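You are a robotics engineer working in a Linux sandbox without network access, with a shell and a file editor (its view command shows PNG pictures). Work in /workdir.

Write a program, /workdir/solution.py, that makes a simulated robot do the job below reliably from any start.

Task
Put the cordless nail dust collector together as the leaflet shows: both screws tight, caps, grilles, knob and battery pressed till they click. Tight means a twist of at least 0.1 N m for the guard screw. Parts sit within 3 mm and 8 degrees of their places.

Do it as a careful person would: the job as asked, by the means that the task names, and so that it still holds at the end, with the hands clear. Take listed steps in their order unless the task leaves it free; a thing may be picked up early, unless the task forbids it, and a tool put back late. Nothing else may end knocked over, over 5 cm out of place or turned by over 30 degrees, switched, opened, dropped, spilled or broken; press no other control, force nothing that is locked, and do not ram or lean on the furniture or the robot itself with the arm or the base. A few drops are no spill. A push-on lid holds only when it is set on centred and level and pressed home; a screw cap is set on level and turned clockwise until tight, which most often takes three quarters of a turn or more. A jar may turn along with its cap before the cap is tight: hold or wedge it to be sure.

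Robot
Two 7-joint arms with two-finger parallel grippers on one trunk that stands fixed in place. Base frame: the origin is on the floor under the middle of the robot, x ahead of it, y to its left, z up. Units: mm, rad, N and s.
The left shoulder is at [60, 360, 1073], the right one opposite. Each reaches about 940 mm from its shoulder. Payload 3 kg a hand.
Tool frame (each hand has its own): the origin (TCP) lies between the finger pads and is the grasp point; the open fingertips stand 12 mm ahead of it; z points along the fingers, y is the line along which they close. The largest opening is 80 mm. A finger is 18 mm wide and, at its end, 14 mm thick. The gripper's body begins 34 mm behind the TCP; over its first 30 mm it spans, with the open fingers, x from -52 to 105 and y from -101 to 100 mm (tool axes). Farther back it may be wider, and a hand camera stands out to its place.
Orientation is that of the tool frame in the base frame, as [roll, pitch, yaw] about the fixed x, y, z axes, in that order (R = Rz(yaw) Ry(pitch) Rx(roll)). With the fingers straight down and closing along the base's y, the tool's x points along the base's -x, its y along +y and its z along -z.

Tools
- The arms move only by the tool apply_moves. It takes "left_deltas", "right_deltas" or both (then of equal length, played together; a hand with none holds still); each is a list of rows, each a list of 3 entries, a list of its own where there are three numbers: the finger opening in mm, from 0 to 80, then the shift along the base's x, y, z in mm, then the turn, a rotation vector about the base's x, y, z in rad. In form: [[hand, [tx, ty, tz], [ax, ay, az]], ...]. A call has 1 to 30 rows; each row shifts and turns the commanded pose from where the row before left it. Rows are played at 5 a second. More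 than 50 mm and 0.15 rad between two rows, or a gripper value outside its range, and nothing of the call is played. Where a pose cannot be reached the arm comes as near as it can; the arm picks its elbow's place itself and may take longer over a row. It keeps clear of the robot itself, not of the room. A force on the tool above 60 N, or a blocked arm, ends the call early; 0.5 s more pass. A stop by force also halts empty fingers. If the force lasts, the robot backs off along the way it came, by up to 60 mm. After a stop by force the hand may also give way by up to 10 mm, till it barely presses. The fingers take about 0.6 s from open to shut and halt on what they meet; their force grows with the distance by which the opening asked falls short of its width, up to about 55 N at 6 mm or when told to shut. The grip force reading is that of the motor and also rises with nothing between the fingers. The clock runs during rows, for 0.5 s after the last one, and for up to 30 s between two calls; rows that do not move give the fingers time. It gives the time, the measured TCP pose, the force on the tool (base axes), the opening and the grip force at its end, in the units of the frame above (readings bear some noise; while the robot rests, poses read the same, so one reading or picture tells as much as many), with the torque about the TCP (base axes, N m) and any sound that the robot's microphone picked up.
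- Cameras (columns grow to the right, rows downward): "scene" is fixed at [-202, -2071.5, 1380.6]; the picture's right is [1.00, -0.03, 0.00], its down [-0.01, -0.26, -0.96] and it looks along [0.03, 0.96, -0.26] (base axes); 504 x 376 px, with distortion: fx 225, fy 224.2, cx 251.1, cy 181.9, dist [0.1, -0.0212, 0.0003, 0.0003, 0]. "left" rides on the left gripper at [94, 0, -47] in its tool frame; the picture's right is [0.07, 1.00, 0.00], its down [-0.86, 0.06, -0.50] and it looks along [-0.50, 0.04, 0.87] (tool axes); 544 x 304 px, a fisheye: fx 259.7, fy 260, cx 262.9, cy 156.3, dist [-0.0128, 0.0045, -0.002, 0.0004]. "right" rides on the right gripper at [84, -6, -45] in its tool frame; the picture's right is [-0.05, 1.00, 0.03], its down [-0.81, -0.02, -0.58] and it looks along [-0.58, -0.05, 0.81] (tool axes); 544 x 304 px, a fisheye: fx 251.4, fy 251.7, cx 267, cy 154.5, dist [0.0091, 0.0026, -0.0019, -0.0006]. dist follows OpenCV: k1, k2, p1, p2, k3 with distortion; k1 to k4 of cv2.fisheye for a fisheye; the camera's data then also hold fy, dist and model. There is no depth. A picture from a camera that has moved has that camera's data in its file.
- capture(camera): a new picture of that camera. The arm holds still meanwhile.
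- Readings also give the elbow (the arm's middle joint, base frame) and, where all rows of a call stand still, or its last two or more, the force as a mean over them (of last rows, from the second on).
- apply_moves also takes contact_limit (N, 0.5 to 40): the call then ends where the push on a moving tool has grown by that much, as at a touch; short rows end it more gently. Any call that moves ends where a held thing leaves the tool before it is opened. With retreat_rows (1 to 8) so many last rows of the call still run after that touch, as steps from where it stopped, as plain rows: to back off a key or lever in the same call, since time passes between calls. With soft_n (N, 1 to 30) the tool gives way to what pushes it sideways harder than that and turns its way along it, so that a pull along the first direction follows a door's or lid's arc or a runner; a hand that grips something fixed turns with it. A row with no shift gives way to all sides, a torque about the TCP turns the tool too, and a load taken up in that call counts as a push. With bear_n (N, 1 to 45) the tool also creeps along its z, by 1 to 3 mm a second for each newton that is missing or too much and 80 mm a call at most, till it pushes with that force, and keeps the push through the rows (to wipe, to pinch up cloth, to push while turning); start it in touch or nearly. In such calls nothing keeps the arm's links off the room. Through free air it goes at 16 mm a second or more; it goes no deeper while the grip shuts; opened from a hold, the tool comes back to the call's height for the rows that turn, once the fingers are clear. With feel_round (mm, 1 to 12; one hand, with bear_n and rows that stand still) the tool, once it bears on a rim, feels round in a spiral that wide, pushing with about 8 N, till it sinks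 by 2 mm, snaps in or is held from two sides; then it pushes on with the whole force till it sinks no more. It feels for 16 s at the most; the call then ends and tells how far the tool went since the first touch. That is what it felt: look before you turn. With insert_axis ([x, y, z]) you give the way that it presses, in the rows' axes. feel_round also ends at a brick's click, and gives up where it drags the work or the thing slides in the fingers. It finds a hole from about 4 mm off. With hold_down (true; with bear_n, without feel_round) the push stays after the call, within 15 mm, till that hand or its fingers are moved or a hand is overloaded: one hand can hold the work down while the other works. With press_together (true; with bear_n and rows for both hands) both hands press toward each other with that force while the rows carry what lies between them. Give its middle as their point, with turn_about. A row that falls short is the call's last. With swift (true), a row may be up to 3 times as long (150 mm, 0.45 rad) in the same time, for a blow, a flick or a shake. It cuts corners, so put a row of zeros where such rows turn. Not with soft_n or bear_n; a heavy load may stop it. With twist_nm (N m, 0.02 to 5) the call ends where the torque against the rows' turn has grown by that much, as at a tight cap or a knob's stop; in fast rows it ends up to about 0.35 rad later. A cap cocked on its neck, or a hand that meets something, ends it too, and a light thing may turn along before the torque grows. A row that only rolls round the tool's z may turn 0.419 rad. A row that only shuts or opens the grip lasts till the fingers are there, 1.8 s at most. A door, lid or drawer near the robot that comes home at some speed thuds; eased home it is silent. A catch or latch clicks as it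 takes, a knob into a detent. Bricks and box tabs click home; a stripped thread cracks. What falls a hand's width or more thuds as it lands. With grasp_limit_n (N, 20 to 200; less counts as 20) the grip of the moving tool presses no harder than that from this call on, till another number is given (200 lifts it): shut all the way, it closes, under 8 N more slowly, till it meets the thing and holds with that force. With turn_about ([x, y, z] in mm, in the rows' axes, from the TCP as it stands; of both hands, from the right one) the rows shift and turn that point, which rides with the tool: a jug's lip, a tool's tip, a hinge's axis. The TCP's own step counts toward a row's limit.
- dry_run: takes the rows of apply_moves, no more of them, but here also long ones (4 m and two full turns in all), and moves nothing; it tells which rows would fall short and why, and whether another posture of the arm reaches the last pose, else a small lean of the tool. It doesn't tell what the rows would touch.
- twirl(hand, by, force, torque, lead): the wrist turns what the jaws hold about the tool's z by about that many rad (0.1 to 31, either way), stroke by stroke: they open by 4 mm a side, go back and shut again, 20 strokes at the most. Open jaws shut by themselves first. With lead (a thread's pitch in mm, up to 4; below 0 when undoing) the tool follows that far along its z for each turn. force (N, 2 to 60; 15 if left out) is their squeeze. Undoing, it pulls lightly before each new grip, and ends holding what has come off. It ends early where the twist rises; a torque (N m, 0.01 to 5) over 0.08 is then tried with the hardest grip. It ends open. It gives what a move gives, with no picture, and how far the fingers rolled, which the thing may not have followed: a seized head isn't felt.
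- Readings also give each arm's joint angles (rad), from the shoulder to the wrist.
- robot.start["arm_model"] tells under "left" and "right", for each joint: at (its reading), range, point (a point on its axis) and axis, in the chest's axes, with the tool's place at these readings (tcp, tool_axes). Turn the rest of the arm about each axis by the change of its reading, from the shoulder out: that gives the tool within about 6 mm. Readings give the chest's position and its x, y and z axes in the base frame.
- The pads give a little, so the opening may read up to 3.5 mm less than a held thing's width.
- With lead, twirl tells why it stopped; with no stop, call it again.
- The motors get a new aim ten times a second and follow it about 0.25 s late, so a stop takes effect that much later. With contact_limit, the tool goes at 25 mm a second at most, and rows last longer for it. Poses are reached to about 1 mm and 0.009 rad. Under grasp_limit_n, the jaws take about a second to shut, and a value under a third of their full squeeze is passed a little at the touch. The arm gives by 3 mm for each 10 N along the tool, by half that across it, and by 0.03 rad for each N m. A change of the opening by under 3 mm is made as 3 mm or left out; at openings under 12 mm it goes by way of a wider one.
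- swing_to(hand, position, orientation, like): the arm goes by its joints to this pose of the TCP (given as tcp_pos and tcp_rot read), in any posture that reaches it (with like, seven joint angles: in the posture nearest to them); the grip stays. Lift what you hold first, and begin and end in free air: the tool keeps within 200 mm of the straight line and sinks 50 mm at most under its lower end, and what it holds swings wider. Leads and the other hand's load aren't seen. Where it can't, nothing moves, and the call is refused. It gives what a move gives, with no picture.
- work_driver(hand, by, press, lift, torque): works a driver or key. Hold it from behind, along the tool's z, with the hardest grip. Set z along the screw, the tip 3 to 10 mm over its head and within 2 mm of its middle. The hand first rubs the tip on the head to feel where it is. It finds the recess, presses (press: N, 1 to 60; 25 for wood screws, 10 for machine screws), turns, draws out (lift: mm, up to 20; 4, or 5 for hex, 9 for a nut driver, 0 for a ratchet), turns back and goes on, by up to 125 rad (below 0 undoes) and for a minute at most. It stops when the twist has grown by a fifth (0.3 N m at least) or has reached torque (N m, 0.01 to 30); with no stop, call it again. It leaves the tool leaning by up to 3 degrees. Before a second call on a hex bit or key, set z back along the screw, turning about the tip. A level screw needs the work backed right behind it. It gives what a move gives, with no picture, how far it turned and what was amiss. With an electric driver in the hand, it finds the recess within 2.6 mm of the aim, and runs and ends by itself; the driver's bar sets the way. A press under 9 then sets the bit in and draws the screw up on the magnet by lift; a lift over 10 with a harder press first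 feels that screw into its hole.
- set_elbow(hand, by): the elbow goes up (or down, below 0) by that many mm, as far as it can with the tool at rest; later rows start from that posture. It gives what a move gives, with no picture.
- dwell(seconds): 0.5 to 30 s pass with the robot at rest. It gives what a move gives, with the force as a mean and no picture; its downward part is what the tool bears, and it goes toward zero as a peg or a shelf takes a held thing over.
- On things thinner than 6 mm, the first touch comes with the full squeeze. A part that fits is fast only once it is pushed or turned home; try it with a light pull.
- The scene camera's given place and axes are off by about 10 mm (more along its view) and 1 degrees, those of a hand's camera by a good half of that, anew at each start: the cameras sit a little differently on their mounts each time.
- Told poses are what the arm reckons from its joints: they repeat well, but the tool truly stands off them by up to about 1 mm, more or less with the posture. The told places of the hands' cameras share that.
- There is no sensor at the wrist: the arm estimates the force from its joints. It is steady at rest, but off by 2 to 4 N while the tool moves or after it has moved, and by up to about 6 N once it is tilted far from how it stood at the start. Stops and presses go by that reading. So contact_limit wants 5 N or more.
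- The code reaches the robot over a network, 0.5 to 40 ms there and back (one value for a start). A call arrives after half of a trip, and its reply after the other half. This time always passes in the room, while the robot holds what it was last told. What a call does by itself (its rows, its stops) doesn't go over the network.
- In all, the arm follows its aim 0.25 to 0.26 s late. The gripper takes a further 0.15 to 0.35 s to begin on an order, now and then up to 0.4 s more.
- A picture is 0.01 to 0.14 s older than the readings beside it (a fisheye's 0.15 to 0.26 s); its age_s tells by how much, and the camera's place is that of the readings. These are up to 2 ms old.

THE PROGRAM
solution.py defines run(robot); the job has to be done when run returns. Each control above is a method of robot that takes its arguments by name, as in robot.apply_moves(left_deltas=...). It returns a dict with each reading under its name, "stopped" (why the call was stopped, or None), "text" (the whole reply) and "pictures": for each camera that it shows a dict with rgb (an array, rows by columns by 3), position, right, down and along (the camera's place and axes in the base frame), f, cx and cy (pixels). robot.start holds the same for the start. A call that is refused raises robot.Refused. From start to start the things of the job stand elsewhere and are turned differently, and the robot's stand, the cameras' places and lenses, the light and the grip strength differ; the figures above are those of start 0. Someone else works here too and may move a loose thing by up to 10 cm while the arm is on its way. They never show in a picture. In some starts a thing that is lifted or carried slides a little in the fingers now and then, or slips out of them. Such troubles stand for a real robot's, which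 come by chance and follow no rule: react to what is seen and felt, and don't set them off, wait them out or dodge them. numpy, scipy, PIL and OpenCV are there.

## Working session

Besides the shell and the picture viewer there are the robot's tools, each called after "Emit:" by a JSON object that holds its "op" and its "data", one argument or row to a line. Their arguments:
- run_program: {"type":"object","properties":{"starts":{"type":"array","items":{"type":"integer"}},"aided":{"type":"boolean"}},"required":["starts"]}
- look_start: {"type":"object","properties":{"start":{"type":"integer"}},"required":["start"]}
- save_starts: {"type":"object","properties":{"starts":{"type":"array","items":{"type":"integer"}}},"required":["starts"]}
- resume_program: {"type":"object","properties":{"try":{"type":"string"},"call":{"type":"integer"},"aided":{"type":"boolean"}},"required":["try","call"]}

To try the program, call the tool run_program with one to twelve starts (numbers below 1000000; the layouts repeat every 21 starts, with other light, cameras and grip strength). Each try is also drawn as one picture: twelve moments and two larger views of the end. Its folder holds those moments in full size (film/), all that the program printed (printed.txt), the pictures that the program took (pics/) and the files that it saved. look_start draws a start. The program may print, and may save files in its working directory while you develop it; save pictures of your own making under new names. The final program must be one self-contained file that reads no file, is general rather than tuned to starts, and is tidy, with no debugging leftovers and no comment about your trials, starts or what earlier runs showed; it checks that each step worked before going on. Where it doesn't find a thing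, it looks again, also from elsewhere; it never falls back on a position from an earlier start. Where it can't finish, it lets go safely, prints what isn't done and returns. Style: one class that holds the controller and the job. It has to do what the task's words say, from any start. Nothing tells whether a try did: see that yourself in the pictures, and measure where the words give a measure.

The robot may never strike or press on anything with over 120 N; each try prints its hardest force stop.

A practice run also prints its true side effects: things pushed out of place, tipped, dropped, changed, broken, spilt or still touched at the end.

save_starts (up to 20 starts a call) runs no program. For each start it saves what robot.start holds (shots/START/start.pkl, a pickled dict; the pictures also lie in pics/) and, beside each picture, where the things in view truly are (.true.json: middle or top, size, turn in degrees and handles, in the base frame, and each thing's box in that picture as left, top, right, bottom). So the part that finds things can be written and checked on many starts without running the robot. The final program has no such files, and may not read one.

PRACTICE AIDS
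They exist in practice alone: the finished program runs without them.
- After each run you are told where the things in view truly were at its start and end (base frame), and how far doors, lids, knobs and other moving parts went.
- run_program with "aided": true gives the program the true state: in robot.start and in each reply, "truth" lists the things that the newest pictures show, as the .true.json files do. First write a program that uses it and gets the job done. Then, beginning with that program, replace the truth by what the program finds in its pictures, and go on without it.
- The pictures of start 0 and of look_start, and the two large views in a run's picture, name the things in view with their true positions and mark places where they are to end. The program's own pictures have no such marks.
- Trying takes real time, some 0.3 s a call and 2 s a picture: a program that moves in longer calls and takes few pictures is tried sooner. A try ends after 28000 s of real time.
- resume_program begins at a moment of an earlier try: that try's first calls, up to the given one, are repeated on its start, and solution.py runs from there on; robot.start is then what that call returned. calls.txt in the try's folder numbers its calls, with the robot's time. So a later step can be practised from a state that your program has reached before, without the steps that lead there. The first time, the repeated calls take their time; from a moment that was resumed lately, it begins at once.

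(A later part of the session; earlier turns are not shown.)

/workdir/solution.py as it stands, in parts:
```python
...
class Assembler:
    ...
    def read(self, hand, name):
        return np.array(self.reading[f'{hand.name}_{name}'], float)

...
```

```bash
cd /workdir && sed -n 1156,1530p solution.py
```

```text
# ---------------------------------------------------------------- the controller and the job

PARTS = (FAN, CAP, GUARD, SCREW, FILTER, GRILLE, BATTERY, KNOB, REST)
FLAT_TOPPED = (FILTER, GRILLE, BATTERY, REST)
SEARCH_ORDER = (DRIVER, REST, FAN, BATTERY, FILTER, GUARD, GRILLE, CAP, KNOB, SCREW)
SURVEY = ((-96, 360, 155, 0, 14), (-96, 110, 135, 0, 15), (0, 53, 130, 90, 12), (81, 110, 130, 170, 19), (67, 360, 145, 165, 24))
CLEAR, SURE, LIKELY = .6, .52, .4
ATTEMPTS = 6
THREAD, PITCH = 7, 1
FIRM, TIGHT = .46, .3


def middle_of(part):
    return carry(part.pose, part.kind.form.middle)


def ridge_of(part):
    """The line that a part has to be seen from both sides of, or zero."""
    if part.kind in (CAP, KNOB):
        return np.cross(Z, part.pose[:3, 2])
    return part.pose[:3, :3] @ (Y * (part.kind is REST) + Z * (part.kind is DRIVER))


class Setback(Exception):
    """A step did not go as planned."""


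class Assembler:
    """Drives the two arms, keeps track of where everything is, and builds the dust collector."""

    def __init__(self, robot):
        self.robot, self.reading, self.sounds = robot, robot.start, []
        self.hands = [Record(name=name, side=side, offset=np.zeros(3), correction=np.eye(4), opening=80., load=None,
                             shoulder=robot.start['chest position'] + np.array([60., 360 * side, 0]),
                             parking=shift(600, 520 * side, 1010) @ DOWN) for name, side in SIDE.items()]
        for hand in self.hands:
            hand.aim = self.tool(hand)
            hand.mount = inverse(hand.aim) @ told_pose(robot.start['pictures'][hand.name])
            hand.posture = self.read(hand, 'joint angles')
        self.shoulders = [hand.shoulder for hand in self.hands]
        self.housing = self.board = self.leaflet = None
        self.parts, self.doubts, self.places, self.map = [], {}, {}, Record(key=None)
        self.vanished, self.jammed = [], False

    # ------------------------------------------------------------ moving

    def read(self, hand, name):
        return np.array(self.reading[f'{hand.name}_{name}'], float)

    def tool(self, hand):
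        pose = shift(*self.read(hand, 'tcp_pos') + hand.offset)
        pose[:3, :3] = Rotation.from_euler('xyz', self.read(hand, 'tcp_rot')).as_matrix()
        return pose

    def rows(self, hand, poses):
        """The rows that lead through the poses. The robot takes them in tenths of a mm."""
        rows = []
        for pose in poses:
            step, swing = (pose - hand.aim)[:3, 3].round(1), np.radians(rotation_of(pose @ inverse(hand.aim))).round(4)
            rows.append([float(hand.opening), step.tolist(), swing.tolist()])
            hand.aim = twist(np.r_[hand.aim[:3, 3] + step, np.degrees(swing)]) @ shift(*-hand.aim[:3, 3]) @ hand.aim
        return rows

    def play(self, *tracks, **options):
        """Plays the rows of one hand or of both. Tells whether they were played to the end."""
        for first in range(0, len(tracks[0][1]), 30):
            self.reading = self.robot.apply_moves(
                **{f'{hand.name}_deltas': rows[first:first + 30] for hand, rows in tracks}, **options)
            text, stopped = self.reading['text'], self.reading['stopped']
            self.sounds += re.findall('snap|click|pop|crack', ' '.join(re.findall('heard:.*', text)))
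            if stopped or 'out of reach' in text or 'bear_n' in options:
                for hand, _ in tracks:
                    hand.aim = self.tool(hand)
                if 'left the tool' in text:
                    self.lose(tracks[0][0])
                return False
        return True

    def lose(self, hand):
        """Notes about where the hand's load has fallen."""
        part, hand.load = hand.load, None
        if part:
            pose = self.tool(hand) @ part.held
            part.pose = shift(0, 0, 5 - headroom(self.terrain(part), 0, carry(pose, part.kind.form.middle))) @ pose
        raise Setback('it slipped out of the fingers')

    def move(self, hand, *goals, stride=48.):
        """Goes through free air by way of the goals and comes to rest. Tells whether the tool got there."""
        rows = [row for goal in (*goals, goals[-1]) for row in self.rows(hand, steps(hand.aim, goal, stride))]
        self.play((hand, rows))
        error = inverse(goals[-1]) @ self.tool(hand)
        hand.aim = hand.aim @ twist(.35 * untwist(inverse(hand.aim) @ self.tool(hand)))
        hand.unloaded = self.read(hand, 'ft_force')
        return length(error[:3, 3]) < 5 and length(rotation_of(error)) < 2.5

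    def lower(self, hand, distance, stride=5., limit=8, up=Z):
        """Goes straight down until the tool meets something. Tells how much of the distance is left."""
        goal = shift(*-distance * up) @ hand.aim
        if not self.play((hand, self.rows(hand, steps(hand.aim, goal, stride))), contact_limit=limit):
            hand.aim = shift(*up * (up @ (hand.aim - goal)[:3, 3])) @ goal
        return up @ (self.tool(hand) - goal)[:3, 3]

    def lift(self, hand, distance, up=Z):
        self.play((hand, self.rows(hand, steps(hand.aim, shift(*distance * up) @ hand.aim, 12))))

    def press(self, hand, force, deepest, ease=True):
        """Pushes down until the force is reached, something clicks or the tool is at the deepest height.

        The arm stretches outward under the load, so the push is aimed a little toward its shoulder.
        Tells the lowest height that the tool reached.
        """
        inward = unit((hand.shoulder - hand.aim[:3, 3]) * (1, 1, 0))
        begun, heard, push = hand.aim, len(self.sounds), np.zeros(3)
        while push[2] < force - 2 and len(self.sounds) == heard and self.tool(hand)[2, 3] > deepest and (begun - hand.aim)[2, 3] < 70:
            step = np.clip((force - push[2]) / 3, 1, 4) * (.19 * inward - Z) + np.clip(push * (.12, .12, 0), -1, 1)
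            if not self.play((hand, self.rows(hand, [shift(*step) @ hand.aim]))):
                break
            push = self.read(hand, 'ft_force') - hand.unloaded
        reached = self.tool(hand)[2, 3]
        if ease:
            self.play((hand, self.rows(hand, steps(hand.aim, shift(0, 0, reached - begun[2, 3]) @ begun, 10))))
        return reached

    def feel_round(self, hand):
        self.play((hand, self.rows(hand, [hand.aim] * 3)), bear_n=12, feel_round=3, insert_axis=[0, 0, -1])

    def set_fingers(self, hand, opening, **options):
        hand.opening = min(opening, 80)
        self.play((hand, self.rows(hand, [hand.aim] * 2)), **options)

    def fly(self, hand, goal):
        points = np.vstack([BODY, finger_points(self.read(hand, 'width')), finger_points(hand.opening)])
        load, floor, stride = np.zeros((0, 3)), self.ceiling(), 48
        if hand.load:
            load, floor, stride = carry(hand.load.held, hand.load.kind.form.sparse), self.board[2, 3] + BOARD + 27, 25
        return self.move(hand, *flight(self.terrain(), hand.shoulder, hand.aim, goal, points, load, floor), stride=stride)

    def unwind(self, hand):
        """Brings the arm to its parking place in its first posture."""
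        raised = shift(0, 0, max(self.ceiling() + 215 - hand.aim[2, 3], 0)) @ hand.aim
        for tool in (raised, shift(*raised[:3, 3]) @ DOWN, hand.parking):
            self.move(hand, *route(hand.shoulder, hand.aim, tool)[::4])
            with suppress(self.robot.Refused):
                self.reading = self.robot.swing_to(hand=hand.name, position=hand.parking[:3, 3].tolist(),
                                                   orientation=[np.pi, 0, np.pi], like=hand.posture.tolist())
                hand.aim = self.tool(hand)
                return
        raise Setback('the arm is stuck')

    def park(self, hand):
        if length((hand.aim - hand.parking)[:3, 3]) > 10:
            if not self.fly(hand, hand.parking) or np.abs(self.read(hand, 'joint angles') - hand.posture).max() > 1.5:
                self.unwind(hand)

    def travel(self, hand, goal, alone=True):
        """Takes the hand over all things to the goal, with the other hand out of the way."""
        if alone:
            self.park(self.other(hand))
        if not self.fly(hand, goal):
            self.unwind(hand)
            if not self.fly(hand, goal):
                raise Setback('the arm does not get there')

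    @staticmethod
    def feasible(plan):
        if not np.isfinite(plan.cost):
            raise Setback('no hand can get at it')
        return plan

    def other(self, hand):
        return self.hands[hand is self.hands[0]]

    # ------------------------------------------------------------ what stands where

    def assembly(self):
        """The shape of the housing with the parts that are on it."""
        return joined([(SHAPES['housing'], np.zeros(3))] + [(p.kind.form, p.seat[:3, 3]) for p in self.parts if p.fitted])

    def loose(self, *without):
        away = [id(part) for part in (*without, *(hand.load for hand in self.hands))]
        return [part for part in self.parts if not part.fitted and id(part) not in away]

    def things(self, *without):
        fixed = [(self.assembly(), self.housing), (SHAPES['blocks'], self.board), (SHAPES['leaflet'], self.leaflet)]
        return [(form, pose) for form, pose in fixed if pose is not None] + [(p.kind.form, p.pose) for p in self.loose(*without)]

    def terrain(self, *without):
        things = self.things(*without) + [(SHAPES['board'], self.board)] if self.board is not None else []
        key = [(form.hull.sum(), pose.round(1).tolist()) for form, pose in things]
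        if key != self.map.key:
            self.map = Record(key=key, terrain=make_terrain(things, self.board[2, 3] + TABLE if things else 0))
        return self.map.terrain

    def bare_board(self):
        return {0: height_map([(SHAPES['board'], self.board)], self.board[2, 3] + TABLE)}

    def drawn(self):
        """How far the board has been drawn toward the robot."""
        return (inverse(self.board) @ self.places['board'])[0, 3]

    def ceiling(self):
        """A height that no loose part reaches."""
        return self.shoulders[0][2] - 150 if self.board is None else self.board[2, 3] + 8

    # ------------------------------------------------------------ looking

    def look(self, hand):
        picture = self.robot.capture(camera=hand.name)['pictures'][hand.name]
        return make_view(picture, hand, self.read(hand, 'width'))

    def look_from(self, hand, tool, alone=True):
        hand.opening = 80
        self.travel(hand, tool, alone)
        return self.look(hand)

    def overview(self):
        """Finds the housing roughly."""
        for hand, y in ((self.hands[1], -130), (self.hands[0], 60), (self.hands[1], -300), (self.hands[0], 250)):
            view = self.look_from(hand, shift(560, y, hand.shoulder[2] - 15) @ DOWN)
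            fit = find_housing(view, hand.shoulder[2] - 300)
            if fit.share > .4:
                self.housing = self.board = levelled(fit.pose)
                self.leaflet = find_leaflet([view], self.housing)
                return
        raise Setback('the housing is not to be seen')

    def look_around(self, hand):
        """Pictures of the hand's half of the board from the front, the side and the back."""
        tools = [self.board @ shift(x, y * hand.side, z) @ turn(Z, -yaw * hand.side) @ turn(Y, pitch) @ DOWN
                 for x, y, z, yaw, pitch in SURVEY]
        return [self.look_from(hand, within_reach(self.terrain(), hand.shoulder, tool)) for tool in tools]

    def touch(self, point, hands, leeway=5):
        """Sets the shut fingertips of one of the hands down on the point. Tells that hand, and the height that it feels."""
        plan = pressing(self.terrain(), [h.shoulder for h in hands], point, [h.aim for h in hands])
        hand = hands[self.feasible(plan).arm]
        hand.opening = 0
        self.travel(hand, shift(0, 0, leeway + 15) @ plan.choice)
        if self.lower(hand, leeway + 12) < 2:
            self.lower(hand, 9, stride=1.2, limit=6)
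        return hand, point[2] + (self.tool(hand) - plan.choice)[2, 3]

    def survey(self):
        """Measures the housing with each hand, sets both to the same frame, and finds all other things."""
        self.overview()
        views = []
        for hand in self.hands[::-1]:
            own = [self.look_from(hand, self.board @ shift(-170, 150 * hand.side, 250) @ DOWN)] + self.look_around(hand)
            self.housing = calibrate(own, self.housing)[0]
            level = self.touch(carry(self.housing, (-62, 90 * hand.side, 0)), [hand])[1]
            felt = abs(level - self.housing[2, 3]) < 4
            self.housing, hand.correction = calibrate(own, self.housing, level if felt else None)
            if views:
                hand.offset = (self.board - self.housing)[:3, 3]
                hand.aim = shift(*hand.offset) @ hand.aim
            self.housing = self.board = shift(*hand.offset) @ self.housing
            views += [altered(view, camera=shift(*hand.offset) @ view.camera) for view in own]
        self.leaflet = find_leaflet(views, self.housing)
        self.places['board'] = self.board
        self.take_stock(views)

    def find_housing_again(self, views, height=.4):
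        """Follows the housing, which stands loose on the board. Tells its pose as these views show it."""
        for span, enough in ((5, .5), (36, .36), (105, .45)):
            fit = follow(views, self.assembly(), self.housing, (span, span, 0), spread(min(span / 3, 30), 1), (3, 3, height, .05, .05, 1))
            if fit.share > enough:
                self.housing = shift(0, 0, (self.board - fit.pose)[2, 3]) @ levelled(fit.pose)
                return levelled(fit.pose)
        raise Setback('the housing is not where it was')

    def look_again(self):
        """Looks over the whole board and finds everything anew."""
        views = [view for hand in sorted(self.hands, key=lambda hand: hand.aim[2, 3]) for view in self.look_around(hand)]
        self.find_housing_again(views[1:4] + views[6:9])
        poses = sweep(views, SHAPES['blocks'], [self.board @ turn(Z, a) for a in spread(2, .5)], lattice(spread(20, 1), spread(8, 1), [0]), 2)
        self.board = levelled(best_fit(views, SHAPES['board'], poses, (3, 3, .001, .001, .001, 1), screens=self.things()[:1]).pose)
        self.take_stock(views)

    def inspect(self, kind, spot, part=None):
        """The best fit of a part of the kind at the spot, seen from near, with the views that were taken."""
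        ridge = ridge_of(part) if part else np.zeros(3)
        plan = self.feasible(viewpoints(self.terrain(), self.shoulders, spot, kind.form.radius, self.ceiling(), ridge))
        views, things = [self.look_from(self.hands[plan.arm], tool) for tool in plan.choice], self.things(part)
        fit = examine(kind, views, self.board, things, self.bare_board(), spot, 9 if kind.small else 20)
        if fit.share < CLEAR:
            taken = [p.fitted for p in self.parts if p.kind is kind]
            seats = [self.housing @ seat for number, seat in enumerate(kind.seats, 1) if number not in taken]
            fit = max(altered(fit, evidence=1.15 * fit.evidence),
                      examine(kind, views, self.board, things, self.terrain(part), spot, 20),
                      *[fit_in_seat(kind, views, seat, things) for seat in seats if length((seat[:3, 3] - spot)[:2]) < 20],
                      key=lambda fit: fit.evidence)
        doubtful = fit.share < CLEAR or settled(kind, fit.pose, self.board) is fit.pose
        if doubtful and not kind.small and purity(kind, views, fit.pose) > .3:
            fit = fit_askew(kind, views, things, fit)
        if kind is BATTERY:
            fit.pose = label_up(views, fit.pose, things)
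        return altered(fit, views=views)

    def spots_below(self, kind, views, count):
        area = (PLAN[..., 0] > self.drawn() - 211) | (np.abs(PLAN[..., :2]) < (172, 442)).all(-1)
        area &= carry(inverse(self.leaflet) @ self.board, PLAN)[..., 2] > 0
        return likely_spots(kind, views, self.board, self.things(), area, count)

    def spots_on_housing(self, kind, views, count):
        others = self.things()[1:] + [(kind.form, self.housing @ p.seat) for p in self.parts if p.kind is kind and p.fitted]
        area = (np.abs(PLAN[..., :2]) < (100, 140)).all(-1)
        return likely_spots(kind, views, self.housing @ shift(0, 0, -BOARD), others, area, count)

    def glance(self, kind, views, former):
        """The pose of a new part of the kind, if the views show one plainly. former: where such parts were before."""
        spots, terrain = [] if kind.form.shiny else former + self.spots_below(kind, views, 6 if kind.small else 2), self.bare_board()
        fits = [examine(kind, views, self.board, self.things(), terrain, spot, 9 if kind.small else 20) for spot in spots]
        gone = [middle_of(part) for part in self.vanished if part.kind is kind]
        fits = sorted((fit for fit in fits if all(length(carry(fit.pose, kind.form.middle) - spot) > 15 for spot in gone)),
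                      key=lambda fit: -fit.evidence)
        return fits[0].pose if fits and fits[0].share > SURE else None

    def search(self, kind, views, former):
        """The pose of a new part of the kind, if a close look at the likely spots finds one."""
        best, tried = Record(pose=None, share=LIKELY), []
        while best.share < SURE and len(tried) < (9 if kind.small else 4):
            lists = [former] + [spots(kind, views, len(tried) + 3) for spots in (self.spots_below, self.spots_on_housing)]
            ranking = [(rank + handicap + min([length(spot - old) / 50 for old in former] + [4]), spot)
                       for spots, handicap in zip(lists, (0, 0, 2 if former else 7)) for rank, spot in enumerate(spots)
                       if all(length(spot - old) > 12 for old in tried)]
            if not ranking:
                break
            tried.append(min(ranking, key=lambda entry: entry[0])[1])
            with suppress(Setback):
                fit = self.inspect(kind, tried[-1])
                best, views = max(best, fit, key=lambda fit: fit.share), views + fit.views
        return best.pose

    def missing(self):
        return [kind for kind in SEARCH_ORDER if sum(part.kind is kind for part in self.parts) < max(len(kind.seats), 1)]

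    def take_stock(self, views):
        """Finds all loose parts: first those in plain sight, then those that take a search."""
        former, self.parts = self.loose(), [part for part in self.parts if part.fitted]
        for finder in (self.glance, self.search):
            for kind in SEARCH_ORDER:
                while any(kind is other for other in self.missing()):
                    pose = finder(kind, views, [middle_of(old) for old in former if old.kind is kind and all(
                        length(middle_of(old) - middle_of(part)) > 10 for part in self.loose() if part.kind is kind)])
                    if pose is None:
                        break
                    self.parts.append(Record(kind=kind, pose=settled(kind, pose, self.board),
                                             fitted=None, missed=False, tight=0, drift=0))

    def count_parts(self):
        for kind in SEARCH_ORDER:
            self.available(kind)

    def available(self, kind):
        if any(kind is other for other in self.missing()):
            raise Setback(f'a {kind.name} is nowhere to be seen')
        return [part for part in self.loose() if part.kind is kind]

    def locate(self, part):
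        """Measures where the part lies; a second time if it turns out to lie elsewhere or another way."""
        for _ in range(2):
            spot, ridge = middle_of(part), ridge_of(part)
            fit = self.inspect(part.kind, spot, part)
            if fit.share < LIKELY:
                self.vanished.append(part)
                raise Setback('it is no longer there')
            part.pose = settled(part.kind, fit.pose, self.board)
            if length(middle_of(part) - spot) < 12 and abs(ridge_of(part) @ ridge) > length(ridge_of(part)) - .4:
                break

    def see_load(self, hand, views):
        """Measures how the part sits between the fingers."""
        part, form = hand.load, hand.load.kind.form
        views = [altered(v, camera=inverse(v.tool) @ v.camera, screens=[(v.screens[0][0], np.eye(4))]) for v in views]
        fit = refine(views, form, part.held, (2, .5, .5, 1, 3, 1))
```

```bash
cd /workdir && sed -n '/    def insert/,/def empty_hands/p' solution.py | tail -n +32
```

```text
        raise Setback('it does not go in')

    def sits_in(self, part, seat):
        """Whether the part lies in the seat, or on its way into it."""
        kind, pose = part.kind, inverse(self.housing @ seat) @ part.pose
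        return (length(pose[:2, 3]) < 3 and pose[2, 3] < kind.entry + 1.5 and angle_between(pose[:3, 2], Z) < 12
                and (kind.turned or abs(pose[1, 0]) < .1))

    def check_seat(self, part, hand, seat):
        """Looks whether the part that the hand has just let go is in the seat."""
        view, form = self.look(hand), part.kind.form
        part.pose = self.find_housing_again([altered(view, screens=[*view.screens, (form, self.housing @ seat)])]) @ seat
        fit = fit_in_seat(part.kind, [view], part.pose, self.things()[:1])
        part.pose = fit.pose
        if fit.extent > 20 and (fit.share < .25 or not self.sits_in(part, seat)):
            raise Setback('it is not in its seat')

    def miss(self, part):
        """A part that is not felt in its seat has to be taken anew if that happens twice."""
        self.jammed = part.missed
        part.fitted, part.missed = None if part.missed else part.fitted, not part.missed
        raise Setback('it is not in its seat')

    def unclicked(self, kind):
        return kind.clicks and self.sounds[-1:] not in (['snap'], ['click'])

    def press_home(self, part):
        """Presses the part down from above, and feels and listens whether it is home.

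        A part that hangs high above its catch is only eased down, since a hard push would end in a blow.
        """
        kind, top = part.kind, carry(self.housing @ part.seat, part.kind.height * Z)
        hand, level = self.touch(top, self.hands, kind.entry)
        home, catch = self.tool(hand)[2, 3] + top[2] - level, kind.entry if kind in (FILTER, BATTERY) else 3
        if level > top[2] + catch and self.press(hand, 20, home + catch) > home + catch:
            self.feel_round(hand)
        proud = self.tool(hand)[2, 3] - home
        if proud < catch and (self.unclicked(kind) or kind in (FILTER, REST)):
            proud = self.press(hand, 54 if kind.clicks else 30, home - 5) - home
        if 1 < proud < catch:
            proud = self.press(hand, 30 if kind is CAP else 48, home + .3) - home
        self.move(hand, shift(0, 0, 30) @ hand.aim)
        if not -4.5 < proud < 2:
            self.miss(part)
        if self.unclicked(kind):
            raise Setback('it has not clicked')

    def mount(self, kind, number):
        """Fetches a part of the kind and makes it fast in the seat of that number."""
        seat = kind.seats[number - 1]
        part = next((part for part in self.parts if part.kind is kind
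                     and (part.fitted == number or not part.fitted and not self.jammed and self.sits_in(part, seat))), None)
        if part is None:
            for other in self.loose():
                if other.kind is not kind and (np.abs(carry(inverse(self.housing), middle_of(other))[:2]) < (80, 120)).all():
                    self.set_aside(other, middle_of(other))
            parts, goal = self.available(kind), self.goal(kind, seat)
            part = min(parts, key=lambda part: len(parts) > 1 and min(self.plan(part, goal).cost, 40)
                       - middle_of(part) @ (0, np.sign(seat[1, 3]) / 200, .3))
            hand, landing = self.fetch(part, goal)
            self.jammed = False
            self.insert(hand, levelled(inverse(self.housing) @ landing))
            self.check_seat(part, hand, seat)
        if not part.fitted:
            part.fitted, part.seat = number, seat
        if kind is SCREW:
            self.run_down(part)
        elif kind is not FAN:
            self.press_home(part)

    # ------------------------------------------------------------ the screws

    def roll(self, hand, angle, sink):
        """Rolls the wrist clockwise while it sinks, opens the fingers, and rolls back above the guard's collars."""
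        start, end, shares = hand.aim, shift(0, 0, -sink) @ hand.aim, np.linspace(0, 1, int(angle / 23.6) + 2)
        self.play((hand, self.rows(hand, [shift(0, 0, -sink * share) @ start @ turn(Z, angle * share) for share in shares[1:]])))
        self.set_fingers(hand, 17)
        self.play((hand, self.rows(hand, [shift(0, 0, 7) @ end @ turn(Z, angle * share) for share in (1, *shares[::-1], 0)])))
        self.lower(hand, 7)

    def run_down(self, screw):
        """Turns the screw down with the fingers until its head lies on the guard.

        The fingers open only where they stand alongside the guard's collars.
        """
        for tolerance, squeeze in ((.45, 20), (.45, 30), (1, 40), (1, 40)):
            point = carry(self.housing, (*screw.seat[:2, 3], SCREW.height - THREAD))
            hand = min(self.hands, key=lambda hand: length(point - hand.shoulder))
            proud = self.touch(point, [hand], 10)[1] - point[2] if screw.seat[2, 3] else THREAD - 1
            if proud < -2.5 or proud > THREAD + 2:
                self.miss(screw)
            if proud < tolerance:
                return
            yaws = [yaw for yaw in easy_yaw(hand.shoulder, point) + spread(141, 3) if abs(turn(Z, yaw)[:, 1] @ self.housing[:, 1]) < .67]
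            hand.opening, screw.seat = 19, shift(*screw.seat[:2, 3], -THREAD)
            self.travel(hand, shift(*point + (proud + 9.3 + 16) * Z) @ turn(Z, yaws[-1]) @ DOWN)
            if self.lower(hand, 16, stride=3, limit=6) > 2:
                self.lift(hand, 20)
                raise Setback('the fingers met something')
            gain = PITCH * np.ptp(yaws) / 360
            for _ in np.arange(proud, -1 if proud > 2 else -.3, -gain):
                self.set_fingers(hand, 0, grasp_limit_n=squeeze)
                if abs(self.read(hand, 'width') - 10) > 2.5:
                    break
                self.roll(hand, np.ptp(yaws), gain * (self.tool(hand)[2, 3] > point[2] + 9.9))
            self.let_go(hand)
        raise Setback('it does not turn down')

    def head_of(self, screw):
        return self.housing @ screw.seat @ shift(0, 0, SCREW.height)

    def aim_driver(self, hand, screw, bearing):
        """Brings the screwdriver's tip over the screw while the other hand watches. Tells the tool's poses for a stroke."""
        driver, watcher = hand.load, self.other(hand)
        head = self.head_of(screw)
        stroke = inverse(self.housing) @ self.feasible(driver_stroke(self.terrain(), hand.shoulder, head, driver.held, bearing)).choice
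        self.travel(hand, self.housing @ shift(0, 0, 22) @ stroke[0] @ inverse(driver.held))
        first, second = self.feasible(onlooking(self.terrain(), watcher.shoulder, head[:3, 3], hand.aim)).choice
        views = [self.look_from(watcher, first, alone=False)]
        self.move(watcher, second)
        views.append(self.look(watcher))
        self.move(watcher, first)
        self.park(watcher)
        tool = self.tool(hand)
        poses = [tool @ turn(X, a) @ turn(Y, b) @ driver.held for a in spread(6, 1.2) for b in spread(14, 1.2)]
        poses = sweep(views, DRIVER.form, poses, lattice(spread(5, .6), spread(5, .6), spread(9, 1.5)), 6)
        fit = best_fit(views, DRIVER.form, poses, (5, 5, 3, 3, 3, .1), reaches=(2, 1.5))
        if fit.share < LIKELY or self.read(hand, 'width') < 29.5:
            raise Setback('the screwdriver has slid in the fingers')
        driver.held = inverse(tool) @ fit.pose
        return self.find_housing_again(views, height=3) @ stroke @ inverse(driver.held)

    def torque_at(self, hand, tool):
        """Takes the tool to the pose. Tells the torque about the vertical, in N m; each reading is rather noisy."""
        self.play((hand, self.rows(hand, steps(hand.aim, tool))))
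        return self.read(hand, 'moment')[2]

    def drive(self, hand, screw, stroke):
        """Sets the screwdriver into the screw, makes the stroke and turns back.

        The screw is tight once it comes up firm, or is stiff at the end of two strokes. The torque reading
        drifts with the arm's posture; where the drift made the screw seem firm, the next stroke goes further.
        """
        self.move(hand, shift(0, 0, 14) @ stroke[0])
        self.lower(hand, 22, stride=2, limit=6)
        self.press(hand, 12, stroke[0][2, 3] - 8, ease=False)
        pressed, passed = shift(*(hand.aim - stroke[0])[:3, 3]), [stroke[0]]
        torques = [self.torque_at(hand, hand.aim) for _ in range(4)]
        for tool in (tool for ends in itertools.pairwise(stroke) for tool in steps(*ends)):
            torques.append(self.torque_at(hand, pressed @ tool))
            passed.append(tool)
            firm = np.mean(torques[-3:]) - np.convolve(torques[-18:], [.25] * 4, 'valid').min() > FIRM + screw.drift
            if firm or self.reading['stopped']:
                break
        self.torque_at(hand, pressed @ steps(passed[-1], passed[-2], swing=3)[0])
        self.lift(hand, 14)
        free = [self.torque_at(hand, shift(0, 0, 4) @ hand.aim) for _ in range(4)]
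        self.move(hand, *shift(0, 0, 24) @ passed[::-1])
        if np.mean(torques[-3:]) - np.mean(free) > TIGHT:
            screw.tight += 1 if firm else .5
        elif firm:
            screw.drift = min(screw.drift + .13, .4)

    def tighten(self):
        """Tightens both screws with the screwdriver, which the right hand holds crosswise while the left one watches."""
        driver, slack = self.available(DRIVER)[0], [part for part in self.parts if part.kind is SCREW and part.tight < 1]
        if 'driver' not in self.places:
            self.locate(driver)
            self.places['driver'] = inverse(self.board) @ driver.pose
        if slack:
            hand = self.fetch(driver, stop(self.head_of(slack[0]), seat=True, barred=[0]))[0]
            for screw in slack:
                for bearing in (55, 55, 35, 55, 15, 55):
                    if screw.tight < 1:
                        self.drive(hand, screw, self.aim_driver(hand, screw, bearing))
                if screw.tight < 1:
                    raise Setback('a screw does not come tight')
            self.put_down(hand, self.board @ self.places['driver'])

    def lay_back_driver(self):
        """Makes sure that the screwdriver lies where it lay."""
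        driver, place = self.available(DRIVER)[0], self.board @ self.places['driver']
        for _ in range(3):
            self.locate(driver)
            if length(middle_of(driver) - carry(place, DRIVER.form.middle)) < 22 and angle_between(driver.pose[:3, 2], place[:3, 2]) < 16:
                return
            self.set_down(*self.fetch(driver, stop(place)), place)
        raise Setback('the screwdriver does not stay in its place')

    # ------------------------------------------------------------ bringing the work within reach

    def rides(self, part):
        """Whether the part lies on the board rather than on the table."""
        return inside(SHAPES['board'], self.board, [[*middle_of(part)[:2], self.board[2, 3] + BOARD - 5]])[0]

    def follow_board(self, motion):
        for part in filter(self.rides, self.loose()):
            part.pose = motion @ part.pose
        self.board = motion @ self.board
        return motion

    def together(self, goals, stride):
        """Takes both hands straight to their goals in the same time."""
        count = int(max(length((goal - hand.aim)[:3, 3]) for hand, goal in zip(self.hands, goals)) / stride) + 1
        self.play(*[(hand, self.rows(hand, between(hand.aim, goal, count))) for hand, goal in zip(self.hands, goals)])

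    def advance(self, starts, direction):
        return np.mean([(self.tool(hand) - start)[:3, 3] @ direction for hand, start in zip(self.hands, starts)])

    def shove(self, starts, direction, distance, stride, ease):
        """Pushes with both hands: a first stride, then steps that stop short of a hard push.

        The harder a hand has to push, the more it aims upward, by ease at most.
        """
        aimed, gone, pushes = 0, 0, [np.zeros(2)]
        while gone < distance - 1 and np.max(pushes[-4:], 1).min() < 48 and aimed < distance + 30:
            aimed += min(stride, distance + 2 - gone)
            rises = np.clip(5.5 + np.mean(pushes[-2:], 0) / 4, 0, ease)
            self.together([shift(*aimed * direction + rise * Z) @ start for rise, start in zip(rises, starts)], 12)
            pushes.append(np.array([(hand.unloaded - self.read(hand, 'ft_force')) @ direction for hand in self.hands]))
            gone, stride = self.advance(starts, direction), min((55 - pushes[-1].max()) / 7, 6)
            if self.reading['stopped']:
                break

    def slide_board(self, distance):
        """Slides the board away from the robot, or toward it, by its two blocks.

        It is drawn with shut fingers, briskly at first, which takes along whatever teeters on its back edge.
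        An arm that pushes outward bears down and jams it, so for that way the blocks are gripped and eased up.
        """
        blocks, direction = SHAPES['blocks'].solids[::-1], np.sign(distance) * self.board[:3, 0]
        opening, slack, stride, ease = (44, 0, 3, 12) if distance > 0 else (0, 7, 55, 0)
        tools = np.array([self.clear_for(lambda other: sliding(self.terrain(other), hand.shoulder, self.board, block, opening),
                                         [carry(self.board, block.hull.mean(0))]).choice for hand, block in zip(self.hands, blocks)])
        for hand, tool in zip(self.hands, tools):
            hand.opening = opening
            self.travel(hand, shift(0, 0, 40) @ tool, alone=hand is self.hands[0])
            if self.lower(hand, 40) > 3:
                raise Setback('the fingers met something')
        gripping = self.hands if opening else []
        with suppress(Setback):
            for hand in gripping:
                self.set_fingers(hand, 0, grasp_limit_n=200)
            self.shove(tools, direction, abs(distance) + slack, stride, ease)
        gone = max(self.advance(tools, direction) - slack, 0)
        reckoned = self.housing = self.follow_board(shift(*direction * gone)) @ self.housing
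        self.together(shift(*direction * (gone + slack / 2)) @ tools, 6)
        for hand in gripping:
            self.set_fingers(hand, opening)
        self.together([shift(0, 0, 50) @ hand.aim for hand in self.hands], 15)
        self.find_housing_again([self.look_from(self.hands[1], self.housing @ shift(-100, y, 160) @ DOWN) for y in (-70, 20)])
        self.follow_board(self.housing @ inverse(reckoned))
        if abs(gone + (self.housing - reckoned)[:3, 3] @ direction - abs(distance)) > 12:
            raise Setback('the board does not slide')

    def push_board_back(self):
        if abs(self.drawn()) > 12:
            self.slide_board(self.drawn())

    def pick_costs(self, part, terrain, shoulders):
        return (picks(part.kind, terrain, shoulders, part.pose)[0] + [grip.cost for grip in GRIPS[part.kind.name]]).min(1)

    def before_board(self, distance):
        """The parts that the board would push along the table if it were drawn nearer by the distance, or that might roll off it."""
        hulls = [(part, carry(inverse(self.board) @ part.pose, part.kind.form.hull)) for part in self.loose()]
        return [part for part, hull in hulls if distance and part.kind is not DRIVER and (
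            ((hull[:, 0] < -168) & (hull[:, 0] > -185 - distance) & (hull[:, 2] < BOARD - 5)).any()
            or part.kind in (REST, SCREW) and self.rides(part) and hull[:, 0].mean() - part.kind.height < -170)]

    def draw_board(self):
        """Draws the board nearer if parts or seats lie at the end of the arms' reach. Tells how far."""
        distances = np.array([d for d in (0, 18, 30, 50, 70, 90, 110, 128) if d + self.drawn() < 130 or not d])
        shoulders = [shoulder + (d - 6) * self.board[:3, 0] for d in distances for shoulder in self.shoulders]
        costs = np.interp(distances, (0, 90, 130), (0, 3, 9)) + 6 * (distances > 0) + [4 * len(self.before_board(d)) for d in distances]
        for part in filter(self.rides, self.loose()):
            if length((middle_of(part) - self.shoulders)[:, :2]).min() > 730:
                costs += np.minimum(self.pick_costs(part, self.terrain(part), shoulders), 40).reshape(-1, 2).min(1)
        for seat in SCREW.seats + KNOB.seats + BATTERY.seats:
            tool = self.housing @ shift(*seat[:2, 3], 30) @ DOWN
            efforts = np.reshape([strain(self.terrain(), shoulder, tool[None]) for shoulder in shoulders], (-1, 2)).min(1)
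            costs += np.minimum(efforts, 5 if seat[0, 3] > 50 else 40)
        distance = distances[costs.argmin()]
        if distance:
            for part in self.before_board(distance):
                self.set_aside(part, carry(self.board, (-90, 310, BOARD)))
            self.slide_board(-distance)
        return distance

    def free_hemmed_parts(self):
        """Moves parts away from the housing that the parts put in before them would keep the hand from."""
        for part in self.loose():
            if part.kind in PARTS[3:] and (np.abs(carry(inverse(self.housing), middle_of(part))[:2]) < (200, 230)).all():
                earlier = [(kind.form, self.housing @ seat) for kind in PARTS[:PARTS.index(part.kind)] for seat in kind.seats]
                fixed = self.things(*self.parts) + [(SHAPES['board'], self.board)]
                now, later = (self.pick_costs(part, make_terrain(things, self.board[2, 3] + TABLE), self.shoulders).min()
                              for things in (fixed, fixed + earlier))
                if later > now + 6:
                    self.set_aside(part, middle_of(part))

    # ------------------------------------------------------------ the job

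    def empty_hands(self):
```

```bash
cd /workdir && cp solution.py dev/final_071.py && rm -rf /tmp/src_071 && cp -r src /tmp/src_071 && grep -nE "note\(|#D|truth|open\(|pickle|DEV|checkpoint" solution.py; python3 -c "import ast;ast.parse(open('solution.py').read());import solution;print('ok')"; python3 -m pyflakes solution.py 2>&1 | head; cat dev/endcheck.py
```

```text
ok
python3.13: No module named pyflakes
"""reads lines 'start H | end truth text' and tells each part's offset from its seat, in the guard's frame"""
import sys,re,numpy as np
SEAT={'filter cartridge':[(0,41,29.5),(0,-41,29.5)],'filter grille':[(0,41,37.7),(0,-41,37.7)],'guard screw':[(0,94,16),(0,-94,16)],
'wrist rest':[(-71,0,23)],'speed knob':[(64,70,24.4)],'battery pack':[(64,-40,14.6)],'fan guard':[(0,0,27.5)]}
for line in sys.stdin:
    if '|' not in line: continue
    head,text=line.split('|'); s,H=head.split(); H=float(H)
    T=[(n.strip(),np.array(eval(p)),float(a)) for n,p,a in re.findall(r'([a-z ]+) middle (\[.*?\]), turned (\S+)',text)]
    g=[t for t in T if t[0]=='fan guard'][0]; a=np.radians((g[2])%180-90); R=np.array([[np.cos(a),np.sin(a),0],[-np.sin(a),np.cos(a),0],[0,0,1]])
    out=[]
    for n,p,y in T:
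        if n in SEAT:
            q=R@(p-[g[1][0],g[1][1],H]); d=min(np.linalg.norm(q-k) for k in SEAT[n])
            out.append((d,abs((y-g[2]+90)%180-90) if n not in('guard screw','speed knob') else 0))
    print(s,'parts',len(out),'worst mm %.1f deg %.0f'%tuple(np.max(out,0)))
```

Emit:
{"op": "run_program", "data": {
  "starts": [102,103,104,105,106,107]
}}

```text
start 102: the program ran to its end; ended at 1621 s after 862 calls; force stops 1, the hardest at 60 N; side effects: none; picture: runs/071_start102/film.png
truly, at the start (base frame, mm): fan guard middle [839.0, 240.0, 739.0], turned 74.0 degrees; fan wheel middle [715.0, 333.0, 736.0], turned 141.0 degrees; filter cartridge middle [792.0, -238.0, 737.0], turned 113.0 degrees; fan wheel middle [564.0, 14.0, 736.0], turned 104.0 degrees; filter cartridge middle [787.0, -325.0, 737.0], turned 88.0 degrees; wrist rest middle [632.0, 262.0, 746.0], turned 86.0 degrees; hub cap middle [593.0, -107.0, 732.0], turned 128.0 degrees; filter grille middle [810.0, -431.0, 733.0], turned -13.0 degrees; hub cap middle [584.0, 313.0, 732.0], turned 154.0 degrees; filter grille middle [647.0, -455.0, 733.0], turned 10.0 degrees; speed knob middle [650.0, -343.0, 735.0], turned 99.0 degrees; battery pack middle [721.0, -377.0, 737.0], turned -76.0 degrees; cross screwdriver middle [579.0, -336.0, 743.0], turned -94.0 degrees; dust collector housing middle [720.0, -55.0, 754.0], turned -94.0 degrees; dust collector board middle [715.0, -55.0, 729.0], turned -94.0 degrees
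truly, at the end (base frame, mm): fan guard middle [725.0, -55.0, 781.0], turned 86.0 degrees; filter cartridge middle [723.0, -97.0, 783.0], turned 86.0 degrees; filter cartridge middle [728.0, -14.0, 783.0], turned 86.0 degrees; wrist rest middle [654.0, -51.0, 777.0], turned 86.0 degrees; guard screw middle [731.0, 38.0, 770.0], turned 152.0 degrees; filter grille middle [723.0, -97.0, 792.0], turned -94.0 degrees; guard screw middle [718.0, -149.0, 770.0], turned 64.0 degrees; filter grille middle [728.0, -14.0, 792.0], turned -93.0 degrees; speed knob middle [793.0, 10.0, 778.0], turned -73.0 degrees; battery pack middle [785.0, -100.0, 768.0], turned 85.0 degrees; cross screwdriver middle [581.0, -337.0, 743.0], turned -95.0 degrees

start 103: the program ran to its end; ended at 1766 s after 944 calls; force stops 0; side effects: none; picture: runs/071_start103/film.png
truly, at the start (base frame, mm): fan guard middle [901.0, 279.0, 740.0], turned -62.0 degrees; fan wheel middle [757.0, 328.0, 737.0], turned -139.0 degrees; filter cartridge middle [801.0, -279.0, 738.0], turned -87.0 degrees; fan wheel middle [568.0, 1.0, 737.0], turned 82.0 degrees; filter cartridge middle [831.0, -411.0, 738.0], turned -50.0 degrees; wrist rest middle [581.0, 151.0, 738.0], turned 101.0 degrees; hub cap middle [698.0, 219.0, 733.0], turned 20.0 degrees; filter grille middle [804.0, -515.0, 733.0], turned -60.0 degrees; hub cap middle [565.0, -91.0, 733.0], turned -5.0 degrees; guard screw middle [736.0, -412.0, 732.0], turned -32.0 degrees; filter grille middle [652.0, -461.0, 733.0], turned 117.0 degrees; speed knob middle [699.0, -309.0, 736.0], turned 151.0 degrees; battery pack middle [843.0, -193.0, 738.0], turned 78.0 degrees; cross screwdriver middle [578.0, -351.0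, 743.0], turned -96.0 degrees; dust collector housing middle [725.0, -74.0, 754.0], turned -96.0 degrees; dust collector board middle [720.0, -74.0, 730.0], turned -96.0 degrees
truly, at the end (base frame, mm): fan guard middle [730.0, -75.0, 782.0], turned -95.0 degrees; filter cartridge middle [733.0, -34.0, 784.0], turned -95.0 degrees; filter cartridge middle [727.0, -116.0, 784.0], turned -94.0 degrees; wrist rest middle [660.0, -69.0, 777.0], turned -94.0 degrees; guard screw middle [722.0, -168.0, 770.0], turned 50.0 degrees; filter grille middle [727.0, -116.0, 792.0], turned -94.0 degrees; guard screw middle [737.0, 19.0, 770.0], turned 27.0 degrees; filter grille middle [733.0, -34.0, 792.0], turned 85.0 degrees; speed knob middle [799.0, -10.0, 779.0], turned 66.0 degrees; battery pack middle [790.0, -120.0, 769.0], turned 85.0 degrees; cross screwdriver middle [579.0, -353.0, 743.0], turned -96.0 degrees

start 104: the program ran to its end; ended at 1459 s after 855 calls; force stops 0; side effects: none; picture: runs/071_start104/film.png
truly, at the start (base frame, mm): fan guard middle [846.0, 268.0, 749.0], turned -95.0 degrees; fan wheel middle [721.0, 360.0, 746.0], turned 143.0 degrees; filter cartridge middle [861.0, -244.0, 747.0], turned -84.0 degrees; fan wheel middle [672.0, 190.0, 746.0], turned 52.0 degrees; filter cartridge middle [847.0, -346.0, 747.0], turned 42.0 degrees; wrist rest middle [609.0, 49.0, 754.0], turned 86.0 degrees; hub cap middle [560.0, 42.0, 730.0], turned -137.0 degrees; filter grille middle [832.0, -479.0, 743.0], turned 142.0 degrees; hub cap middle [542.0, 245.0, 730.0], turned 61.0 degrees; guard screw middle [551.0, -40.0, 729.0], turned -130.0 degrees; filter grille middle [728.0, -453.0, 743.0], turned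 162.0 degrees; speed knob middle [876.0, -120.0, 745.0], turned -24.0 degrees; battery pack middle [736.0, -344.0, 747.0], turned -78.0 degrees; dust collector housing middle [746.0, -53.0, 764.0], turned -87.0 degrees; dust collector board middle [741.0, -53.0, 739.0], turned -87.0 degrees; cross screwdriver middle [642.0, -349.0, 752.0], turned -87.0 degrees
truly, at the end (base frame, mm): fan guard middle [752.0, -53.0, 791.0], turned -87.0 degrees; filter cartridge middle [750.0, -11.0, 793.0], turned -87.0 degrees; filter cartridge middle [754.0, -94.0, 793.0], turned 93.0 degrees; wrist rest middle [681.0, -57.0, 787.0], turned 93.0 degrees; guard screw middle [757.0, -147.0, 780.0], turned -100.0 degrees; filter grille middle [754.0, -94.0, 801.0], turned 93.0 degrees; hub cap middle [750.0, -12.0, 772.0], turned -75.0 degrees; guard screw middle [747.0, 41.0, 780.0], turned 127.0 degrees; filter grille middle [750.0, -11.0, 801.0], turned 93.0 degrees; speed knob middle [812.0, 20.0, 788.0], turned -120.0 degrees; battery pack middle [818.0, -90.0, 778.0], turned 92.0 degrees; cross screwdriver middle [645.0, -351.0, 752.0], turned -88.0 degrees

start 105: the program ran to its end; ended at 1438 s after 819 calls; force stops 0; side effects: none; picture: runs/071_start105/film.png
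truly, at the start (base frame, mm): fan guard middle [845.0, 91.0, 743.0], turned -101.0 degrees; fan wheel middle [699.0, 218.0, 740.0], turned 81.0 degrees; filter cartridge middle [785.0, -404.0, 741.0], turned -28.0 degrees; fan wheel middle [740.0, 46.0, 740.0], turned 20.0 degrees; filter cartridge middle [693.0, -510.0, 741.0], turned 131.0 degrees; wrist rest middle [562.0, 173.0, 736.0], turned -99.0 degrees; hub cap middle [604.0, 52.0, 736.0], turned 11.0 degrees; filter grille middle [790.0, -662.0, 735.0], turned -99.0 degrees; hub cap middle [590.0, -63.0, 736.0], turned 50.0 degrees; guard screw middle [776.0, -599.0, 735.0], turned -28.0 degrees; filter grille middle [694.0, -634.0, 736.0], turned -125.0 degrees; speed knob middle [760.0, -548.0, 739.0], turned 26.0 degrees; battery pack middle [573.0, -247.0, 741.0], turned 74.0 degrees; cross screwdriver middle [589.0, -491.0, 746.0], turned -94.0 degrees; dust collector housing middle [730.0, -210.0, 757.0], turned -94.0 degrees; dust collector board middle [725.0, -210.0, 733.0], turned -94.0 degrees
truly, at the end (base frame, mm): fan guard middle [735.0, -212.0, 785.0], turned 86.0 degrees; filter cartridge middle [732.0, -253.0, 787.0], turned 86.0 degrees; filter cartridge middle [739.0, -171.0, 787.0], turned -95.0 degrees; wrist rest middle [664.0, -206.0, 780.0], turned 86.0 degrees; guard screw middle [742.0, -118.0, 773.0], turned 69.0 degrees; filter grille middle [732.0, -253.0, 795.0], turned -94.0 degrees; guard screw middle [728.0, -305.0, 773.0], turned -127.0 degrees; filter grille middle [739.0, -171.0, 795.0], turned -94.0 degrees; speed knob middle [804.0, -146.0, 782.0], turned 65.0 degrees; battery pack middle [796.0, -256.0, 772.0], turned -95.0 degrees; cross screwdriver middle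 [591.0, -489.0, 746.0], turned -94.0 degrees; dust collector housing middle [730.0, -211.0, 757.0], turned -94.0 degrees; dust collector board middle [725.0, -210.0, 733.0], turned -94.0 degrees

start 106: the program ran to its end; ended at 1479 s after 831 calls; force stops 0; side effects: none; picture: runs/071_start106/film.png
truly, at the start (base frame, mm): fan guard middle [860.0, 271.0, 750.0], turned -123.0 degrees; fan wheel middle [556.0, 253.0, 747.0], turned 111.0 degrees; filter cartridge middle [757.0, -220.0, 748.0], turned -153.0 degrees; fan wheel middle [682.0, 238.0, 747.0], turned -47.0 degrees; filter cartridge middle [855.0, -329.0, 748.0], turned -129.0 degrees; wrist rest middle [607.0, 134.0, 755.0], turned -14.0 degrees; hub cap middle [846.0, 79.0, 743.0], turned -95.0 degrees; guard screw middle [601.0, -141.0, 742.0], turned -93.0 degrees; filter grille middle [824.0, -488.0, 742.0], turned -156.0 degrees; hub cap middle [692.0, 328.0, 743.0], turned 121.0 degrees; guard screw middle [525.0, -63.0, 730.0], turned -62.0 degrees; filter grille middle [700.0, -453.0, 744.0], turned 2.0 degrees; speed knob middle [668.0, -312.0, 746.0], turned -41.0 degrees; battery pack middle [841.0, -163.0, 748.0], turned -99.0 degrees; dust collector housing middle [717.0, -41.0, 765.0], turned -89.0 degrees; cross screwdriver middle [600.0, -332.0, 754.0], turned -89.0 degrees
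truly, at the end (base frame, mm): fan guard middle [723.0, -40.0, 792.0], turned -88.0 degrees; filter cartridge middle [725.0, -80.0, 794.0], turned -88.0 degrees; filter cartridge middle [723.0, 2.0, 794.0], turned -88.0 degrees; wrist rest middle [652.0, -42.0, 788.0], turned -88.0 degrees; guard screw middle [726.0, -134.0, 781.0], turned -105.0 degrees; filter grille middle [725.0, -80.0, 803.0], turned -88.0 degrees; guard screw middle [721.0, 54.0, 781.0], turned -164.0 degrees; filter grille middle [723.0, 2.0, 803.0], turned -88.0 degrees; speed knob middle [785.0, 32.0, 789.0], turned -62.0 degrees; battery pack middle [789.0, -78.0, 779.0], turned 91.0 degrees; cross screwdriver middle [603.0, -335.0, 754.0], turned -91.0 degrees

start 107: the program ran to its end; ended at 1378 s after 769 calls; force stops 1, the hardest at 60 N; side effects: none; picture: runs/071_start107/film.png
truly, at the start (base frame, mm): fan guard middle [912.0, 234.0, 745.0], turned 89.0 degrees; fan wheel middle [752.0, 214.0, 742.0], turned -79.0 degrees; filter cartridge middle [805.0, -314.0, 742.0], turned 156.0 degrees; fan wheel middle [593.0, 6.0, 742.0], turned -178.0 degrees; filter cartridge middle [790.0, -474.0, 742.0], turned 145.0 degrees; wrist rest middle [683.0, 131.0, 751.0], turned -172.0 degrees; hub cap middle [564.0, -121.0, 726.0], turned -45.0 degrees; guard screw middle [872.0, -425.0, 737.0], turned -56.0 degrees; filter grille middle [835.0, -567.0, 738.0], turned 40.0 degrees; hub cap middle [847.0, 227.0, 738.0], turned -51.0 degrees; guard screw middle [647.0, -272.0, 737.0], turned -160.0 degrees; filter grille middle [662.0, -511.0, 738.0], turned 46.0 degrees; speed knob middle [570.0, -257.0, 741.0], turned -154.0 degrees; battery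 pack middle [709.0, -409.0, 756.0], turned 40.0 degrees; dust collector housing middle [747.0, -127.0, 759.0], turned -96.0 degrees; cross screwdriver middle [598.0, -403.0, 748.0], turned -96.0 degrees
truly, at the end (base frame, mm): fan guard middle [752.0, -126.0, 787.0], turned 85.0 degrees; filter cartridge middle [748.0, -167.0, 788.0], turned 85.0 degrees; filter cartridge middle [756.0, -85.0, 788.0], turned -95.0 degrees; wrist rest middle [681.0, -119.0, 782.0], turned 84.0 degrees; guard screw middle [743.0, -220.0, 775.0], turned -110.0 degrees; filter grille middle [748.0, -167.0, 797.0], turned 85.0 degrees; guard screw middle [761.0, -33.0, 775.0], turned 55.0 degrees; filter grille middle [756.0, -85.0, 797.0], turned -95.0 degrees; speed knob middle [822.0, -63.0, 784.0], turned -13.0 degrees; battery pack middle [812.0, -172.0, 774.0], turned -96.0 degrees; cross screwdriver middle [600.0, -404.0, 748.0], turned -96.0 degrees
```

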